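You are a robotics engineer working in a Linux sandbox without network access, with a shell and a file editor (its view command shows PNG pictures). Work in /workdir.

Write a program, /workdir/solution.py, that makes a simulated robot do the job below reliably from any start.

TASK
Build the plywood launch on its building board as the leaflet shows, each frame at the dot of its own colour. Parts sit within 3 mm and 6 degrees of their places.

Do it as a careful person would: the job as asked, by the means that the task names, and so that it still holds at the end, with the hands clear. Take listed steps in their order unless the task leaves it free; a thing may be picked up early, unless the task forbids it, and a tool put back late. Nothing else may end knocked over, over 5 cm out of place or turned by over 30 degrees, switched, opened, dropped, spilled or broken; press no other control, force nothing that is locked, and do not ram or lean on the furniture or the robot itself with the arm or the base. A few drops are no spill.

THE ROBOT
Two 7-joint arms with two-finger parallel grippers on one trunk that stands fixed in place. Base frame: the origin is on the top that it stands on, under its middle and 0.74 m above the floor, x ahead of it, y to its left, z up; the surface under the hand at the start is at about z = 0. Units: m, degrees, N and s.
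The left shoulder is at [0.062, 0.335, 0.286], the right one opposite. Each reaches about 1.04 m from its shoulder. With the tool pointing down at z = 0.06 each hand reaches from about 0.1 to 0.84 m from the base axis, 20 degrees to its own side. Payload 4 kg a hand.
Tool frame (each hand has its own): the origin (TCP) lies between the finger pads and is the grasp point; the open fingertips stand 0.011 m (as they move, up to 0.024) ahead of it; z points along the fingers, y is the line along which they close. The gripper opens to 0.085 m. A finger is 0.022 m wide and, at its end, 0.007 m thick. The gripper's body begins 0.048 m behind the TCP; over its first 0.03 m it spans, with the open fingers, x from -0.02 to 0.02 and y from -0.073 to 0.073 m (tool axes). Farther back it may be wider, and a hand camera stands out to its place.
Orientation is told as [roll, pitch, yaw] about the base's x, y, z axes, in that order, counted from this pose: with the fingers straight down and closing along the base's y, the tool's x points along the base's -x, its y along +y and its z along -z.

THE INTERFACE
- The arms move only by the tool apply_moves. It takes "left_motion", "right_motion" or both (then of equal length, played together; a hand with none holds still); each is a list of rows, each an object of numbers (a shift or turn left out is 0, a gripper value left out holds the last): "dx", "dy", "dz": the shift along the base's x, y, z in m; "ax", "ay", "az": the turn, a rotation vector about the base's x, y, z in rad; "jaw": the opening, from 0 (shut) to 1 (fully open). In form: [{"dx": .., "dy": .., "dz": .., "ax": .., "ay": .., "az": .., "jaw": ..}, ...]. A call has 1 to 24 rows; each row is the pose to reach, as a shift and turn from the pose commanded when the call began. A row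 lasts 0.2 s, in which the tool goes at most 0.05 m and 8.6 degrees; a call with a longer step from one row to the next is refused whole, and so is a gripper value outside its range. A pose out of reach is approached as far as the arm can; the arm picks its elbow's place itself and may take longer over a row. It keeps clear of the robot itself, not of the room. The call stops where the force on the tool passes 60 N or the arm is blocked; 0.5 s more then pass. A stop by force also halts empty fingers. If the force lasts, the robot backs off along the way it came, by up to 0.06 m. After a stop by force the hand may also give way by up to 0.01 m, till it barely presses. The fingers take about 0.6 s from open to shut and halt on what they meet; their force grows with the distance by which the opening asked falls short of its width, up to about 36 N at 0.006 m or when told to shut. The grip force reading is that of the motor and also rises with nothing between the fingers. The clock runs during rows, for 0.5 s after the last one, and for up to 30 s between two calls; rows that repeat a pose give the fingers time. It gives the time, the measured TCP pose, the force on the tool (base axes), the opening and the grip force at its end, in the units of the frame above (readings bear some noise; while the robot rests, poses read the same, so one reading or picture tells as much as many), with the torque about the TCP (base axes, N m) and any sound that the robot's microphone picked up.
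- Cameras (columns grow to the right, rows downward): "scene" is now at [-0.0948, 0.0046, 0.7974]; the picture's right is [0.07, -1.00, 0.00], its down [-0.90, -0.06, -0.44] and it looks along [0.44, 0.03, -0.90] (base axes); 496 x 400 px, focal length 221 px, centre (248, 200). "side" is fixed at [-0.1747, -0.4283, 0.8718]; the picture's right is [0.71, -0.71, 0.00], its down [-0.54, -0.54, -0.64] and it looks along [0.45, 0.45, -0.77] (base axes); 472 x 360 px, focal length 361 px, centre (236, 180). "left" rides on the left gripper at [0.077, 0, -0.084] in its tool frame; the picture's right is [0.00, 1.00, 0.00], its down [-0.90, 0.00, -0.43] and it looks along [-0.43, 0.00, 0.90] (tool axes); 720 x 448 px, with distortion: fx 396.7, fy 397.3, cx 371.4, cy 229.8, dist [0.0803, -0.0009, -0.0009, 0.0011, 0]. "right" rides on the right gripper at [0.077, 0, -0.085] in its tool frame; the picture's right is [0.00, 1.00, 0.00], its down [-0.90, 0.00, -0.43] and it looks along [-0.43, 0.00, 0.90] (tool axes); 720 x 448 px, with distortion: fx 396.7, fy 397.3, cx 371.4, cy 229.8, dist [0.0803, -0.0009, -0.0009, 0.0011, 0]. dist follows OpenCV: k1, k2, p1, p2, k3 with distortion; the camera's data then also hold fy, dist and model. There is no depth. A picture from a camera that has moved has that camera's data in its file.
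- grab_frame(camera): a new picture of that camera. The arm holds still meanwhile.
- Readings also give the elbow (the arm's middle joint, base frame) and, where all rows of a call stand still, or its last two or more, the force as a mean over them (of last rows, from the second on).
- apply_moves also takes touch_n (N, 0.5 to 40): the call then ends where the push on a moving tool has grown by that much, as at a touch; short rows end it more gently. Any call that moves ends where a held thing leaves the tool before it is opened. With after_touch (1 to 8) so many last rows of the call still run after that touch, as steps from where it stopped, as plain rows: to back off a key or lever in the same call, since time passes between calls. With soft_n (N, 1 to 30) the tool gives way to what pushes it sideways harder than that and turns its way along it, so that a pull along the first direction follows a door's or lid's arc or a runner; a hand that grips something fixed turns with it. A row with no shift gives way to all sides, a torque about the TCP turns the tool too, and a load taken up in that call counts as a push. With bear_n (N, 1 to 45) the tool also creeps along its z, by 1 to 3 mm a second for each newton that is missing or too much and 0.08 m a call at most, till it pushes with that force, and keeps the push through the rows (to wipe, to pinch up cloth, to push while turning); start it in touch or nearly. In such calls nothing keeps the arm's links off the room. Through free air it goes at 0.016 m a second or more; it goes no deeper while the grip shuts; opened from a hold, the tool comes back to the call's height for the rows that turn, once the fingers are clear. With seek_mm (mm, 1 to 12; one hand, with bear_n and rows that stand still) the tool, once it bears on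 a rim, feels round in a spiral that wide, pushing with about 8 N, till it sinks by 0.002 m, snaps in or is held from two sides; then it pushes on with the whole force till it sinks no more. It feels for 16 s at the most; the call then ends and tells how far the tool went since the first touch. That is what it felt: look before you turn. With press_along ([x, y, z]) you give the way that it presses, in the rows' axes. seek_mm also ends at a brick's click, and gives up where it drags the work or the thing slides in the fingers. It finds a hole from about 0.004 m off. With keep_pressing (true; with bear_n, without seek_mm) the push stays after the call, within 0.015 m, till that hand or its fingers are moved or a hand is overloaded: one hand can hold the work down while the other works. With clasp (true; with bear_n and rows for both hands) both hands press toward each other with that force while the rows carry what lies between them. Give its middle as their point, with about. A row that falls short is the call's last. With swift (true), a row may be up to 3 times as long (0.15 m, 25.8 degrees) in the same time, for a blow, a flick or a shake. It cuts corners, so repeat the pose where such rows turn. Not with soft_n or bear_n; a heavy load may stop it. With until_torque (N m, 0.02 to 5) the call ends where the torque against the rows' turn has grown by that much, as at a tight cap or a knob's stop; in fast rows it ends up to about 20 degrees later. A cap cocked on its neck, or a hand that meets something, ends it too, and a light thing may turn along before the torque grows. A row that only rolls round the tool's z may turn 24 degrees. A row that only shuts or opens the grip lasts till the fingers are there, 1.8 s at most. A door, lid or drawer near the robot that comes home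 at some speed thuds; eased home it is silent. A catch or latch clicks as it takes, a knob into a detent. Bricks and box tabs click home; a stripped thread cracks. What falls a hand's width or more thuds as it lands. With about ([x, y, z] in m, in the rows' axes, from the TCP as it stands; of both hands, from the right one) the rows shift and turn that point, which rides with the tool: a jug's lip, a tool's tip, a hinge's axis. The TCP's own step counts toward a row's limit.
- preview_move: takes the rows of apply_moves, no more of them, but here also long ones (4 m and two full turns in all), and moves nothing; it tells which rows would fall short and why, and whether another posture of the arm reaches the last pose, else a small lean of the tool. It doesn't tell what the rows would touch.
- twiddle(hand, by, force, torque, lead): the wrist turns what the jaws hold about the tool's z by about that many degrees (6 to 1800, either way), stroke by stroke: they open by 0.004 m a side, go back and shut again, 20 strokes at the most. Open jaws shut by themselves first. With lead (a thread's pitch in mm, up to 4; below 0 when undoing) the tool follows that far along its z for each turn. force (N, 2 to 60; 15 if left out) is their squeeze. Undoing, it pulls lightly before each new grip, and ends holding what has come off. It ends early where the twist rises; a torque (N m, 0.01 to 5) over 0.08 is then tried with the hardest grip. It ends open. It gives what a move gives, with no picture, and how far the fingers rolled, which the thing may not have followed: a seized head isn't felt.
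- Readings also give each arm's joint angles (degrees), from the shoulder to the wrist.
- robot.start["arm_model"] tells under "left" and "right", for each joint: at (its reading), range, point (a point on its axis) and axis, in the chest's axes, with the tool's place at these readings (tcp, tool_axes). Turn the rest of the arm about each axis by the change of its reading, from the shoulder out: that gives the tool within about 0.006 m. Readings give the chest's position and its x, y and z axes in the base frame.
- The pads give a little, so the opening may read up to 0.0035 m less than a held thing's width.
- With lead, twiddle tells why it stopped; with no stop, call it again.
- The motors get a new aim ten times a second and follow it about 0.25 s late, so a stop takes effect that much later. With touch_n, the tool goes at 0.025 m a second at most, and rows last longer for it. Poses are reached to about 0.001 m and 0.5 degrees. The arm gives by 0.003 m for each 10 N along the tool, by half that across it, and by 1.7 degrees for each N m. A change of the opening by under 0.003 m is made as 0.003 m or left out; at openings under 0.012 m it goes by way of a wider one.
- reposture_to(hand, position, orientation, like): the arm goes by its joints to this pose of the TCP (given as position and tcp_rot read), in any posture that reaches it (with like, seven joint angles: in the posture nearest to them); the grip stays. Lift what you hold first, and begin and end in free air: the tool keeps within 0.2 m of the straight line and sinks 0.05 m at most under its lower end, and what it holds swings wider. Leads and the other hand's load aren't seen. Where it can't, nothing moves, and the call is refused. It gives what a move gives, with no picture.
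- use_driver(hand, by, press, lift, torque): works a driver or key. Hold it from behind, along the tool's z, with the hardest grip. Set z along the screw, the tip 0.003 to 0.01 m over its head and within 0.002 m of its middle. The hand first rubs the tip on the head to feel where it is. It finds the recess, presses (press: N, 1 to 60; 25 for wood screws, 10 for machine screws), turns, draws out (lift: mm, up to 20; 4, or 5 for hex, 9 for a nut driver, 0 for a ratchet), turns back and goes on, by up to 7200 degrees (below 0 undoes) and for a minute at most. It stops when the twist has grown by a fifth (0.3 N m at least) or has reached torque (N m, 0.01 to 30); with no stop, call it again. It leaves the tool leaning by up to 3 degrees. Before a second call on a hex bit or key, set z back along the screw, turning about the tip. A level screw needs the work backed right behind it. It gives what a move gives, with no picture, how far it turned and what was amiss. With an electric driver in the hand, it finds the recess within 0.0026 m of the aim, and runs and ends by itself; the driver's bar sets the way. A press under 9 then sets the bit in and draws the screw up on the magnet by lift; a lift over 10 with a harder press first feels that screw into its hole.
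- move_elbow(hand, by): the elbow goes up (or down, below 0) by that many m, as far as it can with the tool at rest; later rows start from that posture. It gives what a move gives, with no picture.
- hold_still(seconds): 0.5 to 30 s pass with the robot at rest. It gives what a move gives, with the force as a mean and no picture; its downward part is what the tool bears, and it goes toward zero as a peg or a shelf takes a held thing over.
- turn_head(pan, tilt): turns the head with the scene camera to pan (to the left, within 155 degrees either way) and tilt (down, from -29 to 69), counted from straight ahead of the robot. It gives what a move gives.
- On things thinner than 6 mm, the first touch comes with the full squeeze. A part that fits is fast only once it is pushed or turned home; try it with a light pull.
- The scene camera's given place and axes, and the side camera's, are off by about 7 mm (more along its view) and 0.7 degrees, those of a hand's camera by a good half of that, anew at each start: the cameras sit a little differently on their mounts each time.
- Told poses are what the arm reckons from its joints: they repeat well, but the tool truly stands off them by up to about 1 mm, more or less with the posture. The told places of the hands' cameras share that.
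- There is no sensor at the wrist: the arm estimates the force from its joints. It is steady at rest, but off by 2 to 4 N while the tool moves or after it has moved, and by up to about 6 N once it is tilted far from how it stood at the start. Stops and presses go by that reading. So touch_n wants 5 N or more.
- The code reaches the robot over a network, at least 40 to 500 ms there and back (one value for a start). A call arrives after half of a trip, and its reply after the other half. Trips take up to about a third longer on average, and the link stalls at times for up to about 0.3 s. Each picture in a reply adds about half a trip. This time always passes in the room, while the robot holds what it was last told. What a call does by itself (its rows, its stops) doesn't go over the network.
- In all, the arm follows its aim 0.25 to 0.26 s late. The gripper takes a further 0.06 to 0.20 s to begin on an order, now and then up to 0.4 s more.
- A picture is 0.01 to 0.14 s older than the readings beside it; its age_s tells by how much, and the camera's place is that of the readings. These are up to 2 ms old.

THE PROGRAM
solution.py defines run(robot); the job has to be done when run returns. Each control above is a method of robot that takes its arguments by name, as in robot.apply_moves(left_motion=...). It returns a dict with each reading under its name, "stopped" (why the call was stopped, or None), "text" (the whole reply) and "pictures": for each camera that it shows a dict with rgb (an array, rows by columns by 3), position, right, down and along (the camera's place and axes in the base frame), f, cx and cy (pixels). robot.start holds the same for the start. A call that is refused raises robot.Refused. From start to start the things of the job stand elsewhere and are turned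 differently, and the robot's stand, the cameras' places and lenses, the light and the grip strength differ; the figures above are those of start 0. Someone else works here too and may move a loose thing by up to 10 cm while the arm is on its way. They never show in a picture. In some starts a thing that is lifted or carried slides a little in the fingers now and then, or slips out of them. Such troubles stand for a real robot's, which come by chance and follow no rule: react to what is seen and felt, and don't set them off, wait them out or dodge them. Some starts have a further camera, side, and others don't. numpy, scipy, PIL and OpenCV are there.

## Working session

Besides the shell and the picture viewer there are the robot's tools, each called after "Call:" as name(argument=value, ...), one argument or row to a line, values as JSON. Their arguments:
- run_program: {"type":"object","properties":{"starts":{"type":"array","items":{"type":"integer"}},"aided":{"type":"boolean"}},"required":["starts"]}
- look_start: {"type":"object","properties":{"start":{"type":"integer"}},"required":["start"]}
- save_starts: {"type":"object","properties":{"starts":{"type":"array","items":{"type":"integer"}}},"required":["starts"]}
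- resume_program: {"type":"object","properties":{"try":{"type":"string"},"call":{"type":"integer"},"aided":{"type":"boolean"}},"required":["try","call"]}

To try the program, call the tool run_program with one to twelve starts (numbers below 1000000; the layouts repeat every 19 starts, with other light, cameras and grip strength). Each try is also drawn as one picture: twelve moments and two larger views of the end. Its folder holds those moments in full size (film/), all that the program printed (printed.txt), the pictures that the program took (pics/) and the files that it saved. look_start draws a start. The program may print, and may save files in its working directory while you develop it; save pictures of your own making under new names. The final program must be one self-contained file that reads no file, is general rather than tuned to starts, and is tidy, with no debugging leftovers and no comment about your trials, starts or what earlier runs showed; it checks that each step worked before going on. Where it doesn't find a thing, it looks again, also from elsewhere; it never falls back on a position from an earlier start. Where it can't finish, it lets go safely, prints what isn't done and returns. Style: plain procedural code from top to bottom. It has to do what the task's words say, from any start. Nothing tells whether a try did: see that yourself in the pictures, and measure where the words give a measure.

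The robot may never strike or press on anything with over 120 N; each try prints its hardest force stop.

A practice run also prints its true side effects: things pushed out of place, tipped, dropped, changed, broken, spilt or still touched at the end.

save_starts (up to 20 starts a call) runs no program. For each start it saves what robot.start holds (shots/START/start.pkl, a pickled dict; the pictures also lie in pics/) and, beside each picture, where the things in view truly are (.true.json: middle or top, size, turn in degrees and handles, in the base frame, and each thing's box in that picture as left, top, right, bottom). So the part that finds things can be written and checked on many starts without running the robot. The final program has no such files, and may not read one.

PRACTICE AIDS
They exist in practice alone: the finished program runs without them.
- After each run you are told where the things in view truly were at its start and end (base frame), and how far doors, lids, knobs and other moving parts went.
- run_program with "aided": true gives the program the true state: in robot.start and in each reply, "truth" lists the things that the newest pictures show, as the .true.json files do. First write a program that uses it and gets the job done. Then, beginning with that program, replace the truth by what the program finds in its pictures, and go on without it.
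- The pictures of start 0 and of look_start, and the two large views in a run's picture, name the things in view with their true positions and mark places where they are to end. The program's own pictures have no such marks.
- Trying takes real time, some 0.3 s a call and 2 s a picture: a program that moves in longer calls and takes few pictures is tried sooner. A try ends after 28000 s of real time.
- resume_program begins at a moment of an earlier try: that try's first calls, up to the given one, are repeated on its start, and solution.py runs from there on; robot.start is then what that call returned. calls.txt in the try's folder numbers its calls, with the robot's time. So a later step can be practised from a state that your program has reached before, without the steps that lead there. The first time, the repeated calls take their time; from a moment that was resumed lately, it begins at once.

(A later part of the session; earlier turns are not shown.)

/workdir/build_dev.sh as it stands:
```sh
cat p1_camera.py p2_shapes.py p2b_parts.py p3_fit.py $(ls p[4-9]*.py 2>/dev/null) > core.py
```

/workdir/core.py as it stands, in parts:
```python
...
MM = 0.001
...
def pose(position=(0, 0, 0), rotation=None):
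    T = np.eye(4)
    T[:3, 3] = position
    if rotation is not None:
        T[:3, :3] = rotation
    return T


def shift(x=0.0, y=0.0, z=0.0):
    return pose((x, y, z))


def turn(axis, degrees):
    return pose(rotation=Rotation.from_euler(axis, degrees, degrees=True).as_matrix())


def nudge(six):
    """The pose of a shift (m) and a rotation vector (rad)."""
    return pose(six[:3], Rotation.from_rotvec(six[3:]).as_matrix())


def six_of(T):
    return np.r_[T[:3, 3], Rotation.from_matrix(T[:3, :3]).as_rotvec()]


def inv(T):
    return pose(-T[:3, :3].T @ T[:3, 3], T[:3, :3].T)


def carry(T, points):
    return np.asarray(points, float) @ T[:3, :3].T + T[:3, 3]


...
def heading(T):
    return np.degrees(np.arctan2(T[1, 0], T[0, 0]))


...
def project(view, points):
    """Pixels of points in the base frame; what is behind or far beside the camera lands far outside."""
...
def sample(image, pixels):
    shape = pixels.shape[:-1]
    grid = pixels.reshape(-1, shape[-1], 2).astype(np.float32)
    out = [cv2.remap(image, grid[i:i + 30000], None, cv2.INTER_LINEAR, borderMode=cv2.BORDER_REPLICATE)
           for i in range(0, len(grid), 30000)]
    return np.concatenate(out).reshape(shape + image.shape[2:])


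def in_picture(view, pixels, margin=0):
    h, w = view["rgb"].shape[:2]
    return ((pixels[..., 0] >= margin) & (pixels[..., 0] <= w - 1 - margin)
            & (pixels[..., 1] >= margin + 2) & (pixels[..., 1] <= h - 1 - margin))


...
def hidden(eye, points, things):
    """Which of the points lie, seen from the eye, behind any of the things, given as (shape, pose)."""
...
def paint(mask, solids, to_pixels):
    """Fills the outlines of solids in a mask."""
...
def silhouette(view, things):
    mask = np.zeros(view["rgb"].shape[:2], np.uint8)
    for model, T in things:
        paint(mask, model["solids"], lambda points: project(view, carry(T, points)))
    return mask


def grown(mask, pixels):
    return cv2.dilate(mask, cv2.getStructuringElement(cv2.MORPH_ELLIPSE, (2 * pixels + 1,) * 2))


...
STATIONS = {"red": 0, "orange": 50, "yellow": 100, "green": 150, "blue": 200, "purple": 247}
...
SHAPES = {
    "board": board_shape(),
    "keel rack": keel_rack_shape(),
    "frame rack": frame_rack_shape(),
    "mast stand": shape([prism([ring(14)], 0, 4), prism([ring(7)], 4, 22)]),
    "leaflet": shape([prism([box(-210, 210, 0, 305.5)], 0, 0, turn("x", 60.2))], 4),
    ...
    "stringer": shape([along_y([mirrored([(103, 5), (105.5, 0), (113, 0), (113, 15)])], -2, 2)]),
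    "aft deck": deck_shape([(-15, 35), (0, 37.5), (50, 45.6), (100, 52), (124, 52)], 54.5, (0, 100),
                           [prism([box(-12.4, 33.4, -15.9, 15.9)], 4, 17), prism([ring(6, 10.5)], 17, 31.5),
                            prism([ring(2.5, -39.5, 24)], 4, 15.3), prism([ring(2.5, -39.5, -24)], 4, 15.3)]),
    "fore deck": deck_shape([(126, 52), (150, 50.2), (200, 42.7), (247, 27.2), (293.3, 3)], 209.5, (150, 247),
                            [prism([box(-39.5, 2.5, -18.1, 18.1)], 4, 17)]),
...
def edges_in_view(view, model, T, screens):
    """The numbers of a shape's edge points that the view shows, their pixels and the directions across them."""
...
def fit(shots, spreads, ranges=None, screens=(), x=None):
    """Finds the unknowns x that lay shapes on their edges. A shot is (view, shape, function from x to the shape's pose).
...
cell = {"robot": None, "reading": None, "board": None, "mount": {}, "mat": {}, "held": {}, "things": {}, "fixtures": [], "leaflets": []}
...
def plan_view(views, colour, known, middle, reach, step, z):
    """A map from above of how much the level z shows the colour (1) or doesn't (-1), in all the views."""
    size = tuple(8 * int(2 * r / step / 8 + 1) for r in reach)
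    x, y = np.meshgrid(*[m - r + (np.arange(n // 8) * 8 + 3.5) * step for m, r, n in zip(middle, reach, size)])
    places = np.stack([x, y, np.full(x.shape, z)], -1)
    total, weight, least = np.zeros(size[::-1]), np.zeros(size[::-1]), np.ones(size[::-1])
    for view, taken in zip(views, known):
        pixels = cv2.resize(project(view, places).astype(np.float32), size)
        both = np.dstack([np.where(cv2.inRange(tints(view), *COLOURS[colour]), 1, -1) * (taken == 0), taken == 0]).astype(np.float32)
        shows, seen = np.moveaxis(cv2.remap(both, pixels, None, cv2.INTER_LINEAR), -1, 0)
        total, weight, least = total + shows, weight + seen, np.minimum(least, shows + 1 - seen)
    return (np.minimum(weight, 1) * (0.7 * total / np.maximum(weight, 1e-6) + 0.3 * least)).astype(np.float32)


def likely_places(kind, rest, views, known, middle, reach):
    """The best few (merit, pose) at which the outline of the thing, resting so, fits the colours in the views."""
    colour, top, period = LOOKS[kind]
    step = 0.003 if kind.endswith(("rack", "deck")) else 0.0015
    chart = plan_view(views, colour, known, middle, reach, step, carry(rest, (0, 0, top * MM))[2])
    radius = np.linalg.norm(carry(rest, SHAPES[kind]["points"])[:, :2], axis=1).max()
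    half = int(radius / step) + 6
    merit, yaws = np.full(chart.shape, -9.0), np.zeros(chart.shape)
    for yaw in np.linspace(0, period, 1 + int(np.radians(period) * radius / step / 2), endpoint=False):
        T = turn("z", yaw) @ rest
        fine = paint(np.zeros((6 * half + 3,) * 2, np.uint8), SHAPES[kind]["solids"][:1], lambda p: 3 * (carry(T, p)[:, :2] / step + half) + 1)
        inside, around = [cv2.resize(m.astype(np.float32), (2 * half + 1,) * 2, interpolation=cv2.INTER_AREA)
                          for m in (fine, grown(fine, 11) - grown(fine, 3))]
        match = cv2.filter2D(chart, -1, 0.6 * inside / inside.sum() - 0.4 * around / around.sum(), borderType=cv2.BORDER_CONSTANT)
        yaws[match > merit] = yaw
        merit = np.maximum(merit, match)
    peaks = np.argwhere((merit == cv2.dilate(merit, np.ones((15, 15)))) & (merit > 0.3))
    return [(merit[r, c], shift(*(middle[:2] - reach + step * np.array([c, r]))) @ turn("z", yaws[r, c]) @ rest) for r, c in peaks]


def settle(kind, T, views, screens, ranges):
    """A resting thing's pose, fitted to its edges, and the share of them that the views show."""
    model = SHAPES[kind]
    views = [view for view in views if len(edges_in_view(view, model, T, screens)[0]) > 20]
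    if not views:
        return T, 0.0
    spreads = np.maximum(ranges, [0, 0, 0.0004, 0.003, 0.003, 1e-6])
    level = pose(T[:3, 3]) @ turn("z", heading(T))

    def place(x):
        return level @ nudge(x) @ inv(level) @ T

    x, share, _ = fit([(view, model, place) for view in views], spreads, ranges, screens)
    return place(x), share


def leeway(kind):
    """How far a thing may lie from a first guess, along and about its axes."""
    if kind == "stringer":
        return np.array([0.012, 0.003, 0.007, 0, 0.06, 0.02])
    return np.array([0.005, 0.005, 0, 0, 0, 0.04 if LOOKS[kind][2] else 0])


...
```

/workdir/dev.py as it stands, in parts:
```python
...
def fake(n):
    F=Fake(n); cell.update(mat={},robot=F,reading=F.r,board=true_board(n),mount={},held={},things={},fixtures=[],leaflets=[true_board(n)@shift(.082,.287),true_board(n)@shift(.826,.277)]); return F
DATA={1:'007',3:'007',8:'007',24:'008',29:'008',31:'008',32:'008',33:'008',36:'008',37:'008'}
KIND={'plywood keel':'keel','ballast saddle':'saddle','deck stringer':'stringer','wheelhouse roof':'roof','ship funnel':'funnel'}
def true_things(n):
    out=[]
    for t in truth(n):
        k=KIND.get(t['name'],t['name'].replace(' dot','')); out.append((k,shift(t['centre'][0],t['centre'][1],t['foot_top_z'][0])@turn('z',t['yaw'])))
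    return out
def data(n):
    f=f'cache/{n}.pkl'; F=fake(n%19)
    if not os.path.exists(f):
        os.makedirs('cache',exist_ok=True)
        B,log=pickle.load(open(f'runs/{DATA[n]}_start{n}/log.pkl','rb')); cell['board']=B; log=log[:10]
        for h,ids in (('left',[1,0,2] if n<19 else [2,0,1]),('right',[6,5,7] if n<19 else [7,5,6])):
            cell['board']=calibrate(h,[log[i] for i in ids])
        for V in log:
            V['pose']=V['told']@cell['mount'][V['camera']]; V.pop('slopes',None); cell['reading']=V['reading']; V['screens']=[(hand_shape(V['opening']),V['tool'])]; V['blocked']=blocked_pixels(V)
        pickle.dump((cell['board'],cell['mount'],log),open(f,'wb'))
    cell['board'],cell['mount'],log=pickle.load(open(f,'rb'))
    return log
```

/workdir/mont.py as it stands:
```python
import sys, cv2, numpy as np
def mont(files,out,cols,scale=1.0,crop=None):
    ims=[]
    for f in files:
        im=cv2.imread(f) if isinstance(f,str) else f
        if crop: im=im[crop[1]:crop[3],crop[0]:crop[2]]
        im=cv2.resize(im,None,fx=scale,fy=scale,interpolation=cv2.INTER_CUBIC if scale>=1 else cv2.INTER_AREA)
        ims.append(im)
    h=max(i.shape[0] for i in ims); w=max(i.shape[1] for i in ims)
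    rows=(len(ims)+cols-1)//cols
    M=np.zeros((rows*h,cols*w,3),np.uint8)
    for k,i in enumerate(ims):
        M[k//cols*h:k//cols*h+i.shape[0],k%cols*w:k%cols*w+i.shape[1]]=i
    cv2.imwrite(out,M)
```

```bash
cd /workdir && cat > p6_find.py <<'EOF'


# ---------------------------------------------------------------- finding things

# Lowest and highest redness, blueness and lightness: logarithms, with grey at 0 and the mat's lightness at 0.
COLOURS = {
    "wood": ((0.08, -0.65, -9), (0.5, -0.1, 9)), "brown": ((0.08, -0.65, -9), (0.6, -0.1, 0.2)),
    "red": ((0.45, -0.3, -9), (9, 0.25, 9)), "orange": ((0.25, -9, -9), (0.8, -0.42, 9)),
    "yellow": ((-0.1, -9, 0), (0.25, -0.5, 9)), "green": ((-9, -9, 0.1), (-0.25, -0.26, 9)),
    "blue": ((-9, 0.22, -9), (0, 9, 9)), "purple": ((0.1, 0.22, -9), (9, 9, 9)),
    "light": ((-0.15, -0.12, -0.1), (0.12, 0.15, 9)), "black": ((-0.22, -0.14, -9), (0.15, 0.15, 0.05)),
    "not green": ((-0.25, -9, -9), (9, 9, 9)),
}

# For a thing that stands upright: its top's colour and height (mm), and the turn after which its outline is the same.
LOOKS = {
    "keel rack": ("not green", 4, 180), "frame rack": ("not green", 4, 180),
    "keel": ("wood", 30, 360), "stringer": ("brown", 12, 180),
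    **{colour + " frame": (colour, 62, 180) for colour in STATIONS},
    "aft deck": ("wood", 4, 360), "fore deck": ("wood", 4, 360), "roof": ("red", 10, 180), "wheelhouse": ("light", 44, 180),
    "saddle": ("light", 22, 180), "funnel": ("black", 42, 0), "bollard": ("black", 15, 0), "mast": ("light", 76, 0),
}


def tints(view):
    if "tints" not in view:
        rgb = cv2.GaussianBlur(view["rgb"].astype(np.float32), (0, 0), 0.7) + 2
        mat = (rgb[..., 1] > 1.25 * rgb[..., 0]) & (rgb[..., 1] > 1.05 * rgb[..., 2]) & (view["blocked"] == 0)
        if mat.mean() > 0.03:
            cell["mat"][view["camera"]] = np.median(rgb[mat], 0)
        r, g, b = np.moveaxis(np.log(rgb / cell["mat"][view["camera"]]), -1, 0)
        view["tints"] = np.dstack([r - g - 0.46, b - g - 0.19, g])
    return view["tints"]


def plan_view(views, colour, known, middle, reach, step, z):
    """A map from above of how much the level z shows the colour (1) or doesn't (-1), in all the views."""
    size = tuple(8 * int(2 * r / step / 8 + 1) for r in reach)
    x, y = np.meshgrid(*[m - r + (np.arange(n // 8) * 8 + 3.5) * step for m, r, n in zip(middle, reach, size)])
    places = np.stack([x, y, np.full(x.shape, z)], -1)
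    total, weight, least = np.zeros(size[::-1]), np.zeros(size[::-1]), np.ones(size[::-1])
    for view, taken in zip(views, known):
        pixels = cv2.resize(project(view, places).astype(np.float32), size)
        both = np.dstack([np.where(cv2.inRange(tints(view), *COLOURS[colour]), 1, -1) * (taken == 0), taken == 0]).astype(np.float32)
        shows, seen = np.moveaxis(cv2.remap(both, pixels, None, cv2.INTER_LINEAR), -1, 0)
        total, weight, least = total + shows, weight + seen, np.minimum(least, shows + 1 - seen)
    return (np.minimum(weight, 1) * (0.7 * total / np.maximum(weight, 1e-6) + 0.3 * least)).astype(np.float32)


def likely_places(kind, rest, views, known, middle, reach):
    """The best few (merit, pose) at which the outline of the thing, resting so, fits the colours in the views."""
    colour, top, period = LOOKS[kind]
    step = 0.003 if kind.endswith(("rack", "deck")) else 0.0015
    chart = plan_view(views, colour, known, middle, reach, step, carry(rest, (0, 0, top * MM))[2])
    radius = np.linalg.norm(carry(rest, SHAPES[kind]["points"])[:, :2], axis=1).max()
    half = int(radius / step) + 6
    merit, yaws = np.full(chart.shape, -9.0), np.zeros(chart.shape)
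    for yaw in np.linspace(0, period, 1 + int(np.radians(period) * radius / step / 2), endpoint=False):
        T = turn("z", yaw) @ rest
        fine = paint(np.zeros((6 * half + 3,) * 2, np.uint8), SHAPES[kind]["solids"][:1], lambda p: 3 * (carry(T, p)[:, :2] / step + half) + 1)
        inside, around = [cv2.resize(m.astype(np.float32), (2 * half + 1,) * 2, interpolation=cv2.INTER_AREA)
                          for m in (fine, grown(fine, 11) - grown(fine, 3))]
        match = cv2.filter2D(chart, -1, 0.6 * inside / inside.sum() - 0.4 * around / around.sum(), borderType=cv2.BORDER_CONSTANT)
        yaws[match > merit] = yaw
        merit = np.maximum(merit, match)
    places = []
    while len(places) < 4 and merit.max() > 0.3:
        r, c = np.unravel_index(np.argmax(merit), merit.shape)
        T = shift(*(middle[:2] - reach + step * np.array([c, r]))) @ turn("z", yaws[r, c]) @ rest
        places.append((merit[r, c], T))
        taken = paint(np.zeros(merit.shape, np.uint8), SHAPES[kind]["solids"][:1], lambda p: (carry(T, p)[:, :2] - middle[:2] + reach) / step)
        taken[r, c] = 1
        merit[grown(taken, 4) > 0] = -9
    return places


def settle(kind, T, views, screens, ranges):
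    """A resting thing's pose, fitted to its edges, and the share of them that the views show."""
    model = SHAPES[kind]
    views = [view for view in views if len(edges_in_view(view, model, T, screens)[0]) > 20]
    if not views:
        return T, 0.0
    spreads = np.maximum(ranges, [0, 0, 0.0004, 0.003, 0.003, 1e-6])
    level = pose(T[:3, 3]) @ turn("z", heading(T))

    def place(x):
        return level @ nudge(x) @ inv(level) @ T

    x, share, _ = fit([(view, model, place) for view in views], spreads, ranges, screens)
    return place(x), share


def leeway(kind):
    """How far a thing may lie from a first guess, along and about its axes."""
    if kind == "stringer":
        return np.array([0.012, 0.003, 0.007, 0, 0.06, 0.02])
    if kind == "keel":
        return np.array([0.025, 0.004, 0, 0, 0, 0.015])
    return np.array([0.005, 0.005, 0, 0, 0, 0.04 if LOOKS[kind][2] else 0])


def bow_first(T, views, screens):
    """The wheelhouse's pose or the same turned round, whichever has the dark windows and doors in their places."""
    dark = np.array([(25.1, y, 31) for y in (-13.5, 0, 13.5)] + [(-15, y, z) for y in (-22.1, 22.1) for z in (9, 16)]) * MM
    contrast = 0
    for view in views:
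        here, there = carry(T, dark), carry(T @ turn("z", 180), dark)
        for points, sign in ((here, -1), (there, 1)):
            plain = carry(T, carry(inv(T), points) * [1, 1, 0] + [0, 0, 0.041])
            pixels = project(view, np.stack([points, plain]))
            seen = in_picture(view, pixels, 2).all(0) & ~hidden(view["pose"][:3, 3], points, [(SHAPES["wheelhouse"], T)] + view["screens"] + screens)
            seen &= np.linalg.norm(pixels[0] - pixels[1], axis=1) > 0.5 * np.linalg.norm(points - plain, axis=1) / MM
            lightness = sample(tints(view), pixels)[..., 2]
            contrast += sign * np.minimum(lightness[0] - lightness[1], 0)[seen].sum()
    return T if contrast >= 0 else T @ turn("z", 180), contrast


def find(kind, views, rests, others, middle, reach):
    """Looks for a thing in the pictures, within reach (x, y) of the middle; gives its pose and how sure that is."""
    masked = others + (cell["fixtures"] if LOOKS[kind][0] in ("light", "black", "not green") else [])
    known = [view["blocked"] | grown(silhouette(view, masked), 1) for view in views]
    places = [place for rest in rests for place in likely_places(kind, rest, views, known, middle, np.array(reach))]
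    places = sorted(places, key=lambda place: -place[0])[:4]
    if kind == "keel":
        places = places[:2] + [(merit, T @ turn("z", 180)) for merit, T in places[:2]]
    best, sure = None, 0.0
    for merit, T in places:
        if merit > sure:
            T, share = settle(kind, T, views, others + cell["fixtures"], leeway(kind))
            if merit * share > sure:
                best, sure = T, merit * share
    return best, sure
EOF
python3 - <<'EOF'
s=open('/workdir/p6_find.py').read()
EOF
cat > t3.py <<'EOF'
from dev import *
import time,sys
np.set_printoptions(suppress=True,linewidth=200)
for n in map(int,sys.argv[1:]):
    log=data(n); B=cell['board']; cell['fixtures']=[(SHAPES['board'],B),(SHAPES['next kit'],B)]; th=true_things(n); others=[]; t=time.time(); line=[]
    for kind,z in [('keel rack',0),('frame rack',0),('keel',4)]+[(c+' frame',4) for c in STATIONS]+[('mast',4),('aft deck',0),('fore deck',0),('roof',0),('wheelhouse',0),('funnel',0),('stringer',4),('stringer',4),('saddle',0),('saddle',0),('bollard',0),('bollard',0)]:
        mid=carry(B,(.08,.08,0)); R=np.array([.42,.52])
        if kind=='keel rack': mid=carry(B,(.135,.16,0)); R=np.array([.2,.25])
        if kind=='frame rack': mid=carry(B,(-.15,.06,0)); R=np.array([.22,.2])
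        if kind=='keel': mid=cell['fixtures'][2][1][:3,3]; R=np.array([.18,.18])
        if kind.endswith('frame'): mid=cell['fixtures'][3][1][:3,3]; R=np.array([.13,.13])
        T,sure=find(kind,log,[shift(z=z*MM)],others,mid,R)
        e='';bad=True
        if T is not None:
            if kind=='wheelhouse': T,cc=bow_first(T,log,others); line.append('c%.1f'%cc)
            c=[six_of(inv(b)@T) for a,b in th if a==kind]
            e=(min(c,key=lambda s:np.linalg.norm(s[:3]))*[1e3,1e3,1e3,57.3,57.3,57.3]).round(1) if c else (carry(inv(B),T[:3,3])*1e3).round(0)
            bad=c and (np.linalg.norm(e[:3])>2.5 or (kind in('keel','wheelhouse','aft deck','fore deck') and abs(e[5])>5))
            if 'rack' in kind: cell['fixtures'].append((SHAPES[kind],T))
            else: others.append((SHAPES[kind],T))
            if kind=='mast': cell['fixtures'].append((SHAPES['mast stand'],pose(T[:3,3]*[1,1,0])))
            line.append('%s %.2f'%(kind[:5],sure)+('' if c else str(e[:2])))
        if bad: print('  BAD',n,'%-12s'%kind,'%.2f'%sure,e)
    print(n,'%.0fs'%(time.time()-t),'; '.join(line))
EOF
python3 - <<'EOF'
s=open('/workdir/dev.py').read()
s=s.replace("""        for V in log:
            V['pose']=V['told']""","""        cell['leaflets']=[cell['board']@shift(LEAF[n][0]*MM,LEAF[n][1]*MM)@turn('z',LEAF[n][2]),cell['board']@shift(.826,.277)]
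        for V in log:
            V['pose']=V['told']""").replace("def data(n):","LEAF={1:(58.3,284.3,.2),3:(67.7,269.4,3.1),24:(66.6,279.5,.3),8:(75,279.4,0),29:(12.3,286.8,-.2),31:(104.3,282.4,-1.1),32:(75.3,278.4,-.1),33:(81.5,279.2,-.5),36:(67.6,249.7,.4),37:(74.2,278.7,.3)}\ndef data(n):")
open('/workdir/dev.py','w').write(s)
EOF
rm -rf cache; sh build_dev.sh; export OMP_NUM_THREADS=1 OPENBLAS_NUM_THREADS=1; (python3 t3.py 1 3 8 24 29 > /tmp/a.txt 2>&1 & python3 t3.py 31 32 33 36 37 > /tmp/b.txt 2>&1; wait); cat /tmp/a.txt /tmp/b.txt
```

```text
1 33s keel  0.49[135. 159.]; frame 0.52[-147.   58.]; keel 0.33; red f 0.45; orang 0.33; yello 0.42; green 0.35; blue  0.46; purpl 0.54; mast 0.42[-15. 189.]; aft d 0.60; fore  0.68; roof 0.75; c9.0; wheel 0.60; funne 0.61; strin 0.58; strin 0.57; saddl 0.60; saddl 0.59; bolla 0.72[509. 117.]; bolla 0.45[182. 237.]
3 28s keel  0.45[135. 159.]; frame 0.54[-147.   58.]; keel 0.32; red f 0.50; orang 0.44; yello 0.61; green 0.25; blue  0.52; purpl 0.57; mast 0.44[-15. 188.]; aft d 0.63; fore  0.77; roof 0.71; c-8.8; wheel 0.50; funne 0.53; strin 0.47; strin 0.46; saddl 0.80; saddl 0.63; bolla 0.53[427.   7.]; bolla 0.44[520. 159.]
8 25s keel  0.48[135. 161.]; frame 0.53[-147.   60.]; keel 0.43; red f 0.42; orang 0.42; yello 0.31; green 0.41; blue  0.49; purpl 0.56; mast 0.48[-16. 191.]; aft d 0.59; fore  0.71; roof 0.79; c-4.4; wheel 0.53; funne 0.61; strin 0.52; strin 0.34; saddl 0.82; saddl 0.75; bolla 0.60[335. -64.]; bolla 0.54[108. 248.]
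24 26s keel  0.54[135. 160.]; frame 0.46[-147.   60.]; keel 0.46; red f 0.60; orang 0.43; yello 0.43; green 0.32; blue  0.56; purpl 0.53; mast 0.56[-15. 190.]; aft d 0.68; fore  0.75; roof 0.79; c-2.0; wheel 0.65; funne 0.78; strin 0.51; strin 0.42; saddl 0.76; saddl 0.61; bolla 0.60[ 199. -129.]; bolla 0.57[280.  93.]
  BAD 29 stringer     0.38 [ -1.9  -0.6   1.6  -0.7  -0.1 179.7]
  BAD 29 stringer     0.37 [ -1.8  -0.5   2.8  -1.9   0.3 179.7]
29 26s keel  0.42[134. 160.]; frame 0.47[-148.   60.]; keel 0.36; red f 0.44; orang 0.50; yello 0.46; green 0.30; blue  0.53; purpl 0.50; mast 0.52[-16. 191.]; aft d 0.57; fore  0.68; roof 0.69; c-13.4; wheel 0.42; funne 0.49; strin 0.38; strin 0.37; saddl 0.71; saddl 0.28; bolla 0.53[366. -52.]; bolla 0.43[270. 160.]
31 35s keel  0.49[134. 160.]; frame 0.46[-148.   59.]; keel 0.43; red f 0.62; orang 0.44; yello 0.48; green 0.31; blue  0.58; purpl 0.50; mast 0.56[-15. 189.]; aft d 0.65; fore  0.69; roof 0.55; c-3.1; wheel 0.52; funne 0.68; strin 0.55; strin 0.49; saddl 0.73; saddl 0.73; bolla 0.54[278. 101.]; bolla 0.26[128.  93.]
32 29s keel  0.52[135. 160.]; frame 0.52[-148.   60.]; keel 0.43; red f 0.52; orang 0.42; yello 0.45; green 0.31; blue  0.50; purpl 0.57; mast 0.55[-16. 190.]; aft d 0.68; fore  0.74; roof 0.57; c-5.9; wheel 0.53; funne 0.57; strin 0.44; strin 0.39; saddl 0.81; saddl 0.70; bolla 0.56[371. 175.]; bolla 0.52[347. 102.]
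  BAD 33 wheelhouse   0.63 [  -0.9    0.6    0.1    0.1    0.1 -179.2]
33 29s keel  0.46[135. 161.]; frame 0.47[-148.   61.]; keel 0.32; red f 0.43; orang 0.36; yello 0.39; green 0.29; blue  0.52; purpl 0.54; mast 0.52[-15. 191.]; aft d 0.57; fore  0.70; roof 0.65; c0.0; wheel 0.63; funne 0.62; strin 0.61; strin 0.37; saddl 0.69; saddl 0.68; bolla 0.63[ 32. 241.]; bolla 0.47[261. 251.]
36 27s keel  0.53[135. 160.]; frame 0.47[-147.   59.]; keel 0.43; red f 0.43; orang 0.46; yello 0.44; green 0.30; blue  0.48; purpl 0.50; mast 0.57[-14. 189.]; aft d 0.65; fore  0.73; roof 0.66; c-0.6; wheel 0.50; funne 0.58; strin 0.59; strin 0.53; saddl 0.69; saddl 0.64; bolla 0.64[ 330. -100.]; bolla 0.52[262. 100.]
37 24s keel  0.51[134. 161.]; frame 0.46[-148.   60.]; keel 0.42; red f 0.48; orang 0.49; yello 0.57; green 0.30; blue  0.52; purpl 0.58; mast 0.56[-16. 190.]; aft d 0.66; fore  0.66; roof 0.71; c-6.4; wheel 0.59; funne 0.53; strin 0.61; strin 0.60; saddl 0.61; saddl 0.56; bolla 0.49[268. 109.]; bolla 0.47[282. 252.]
```

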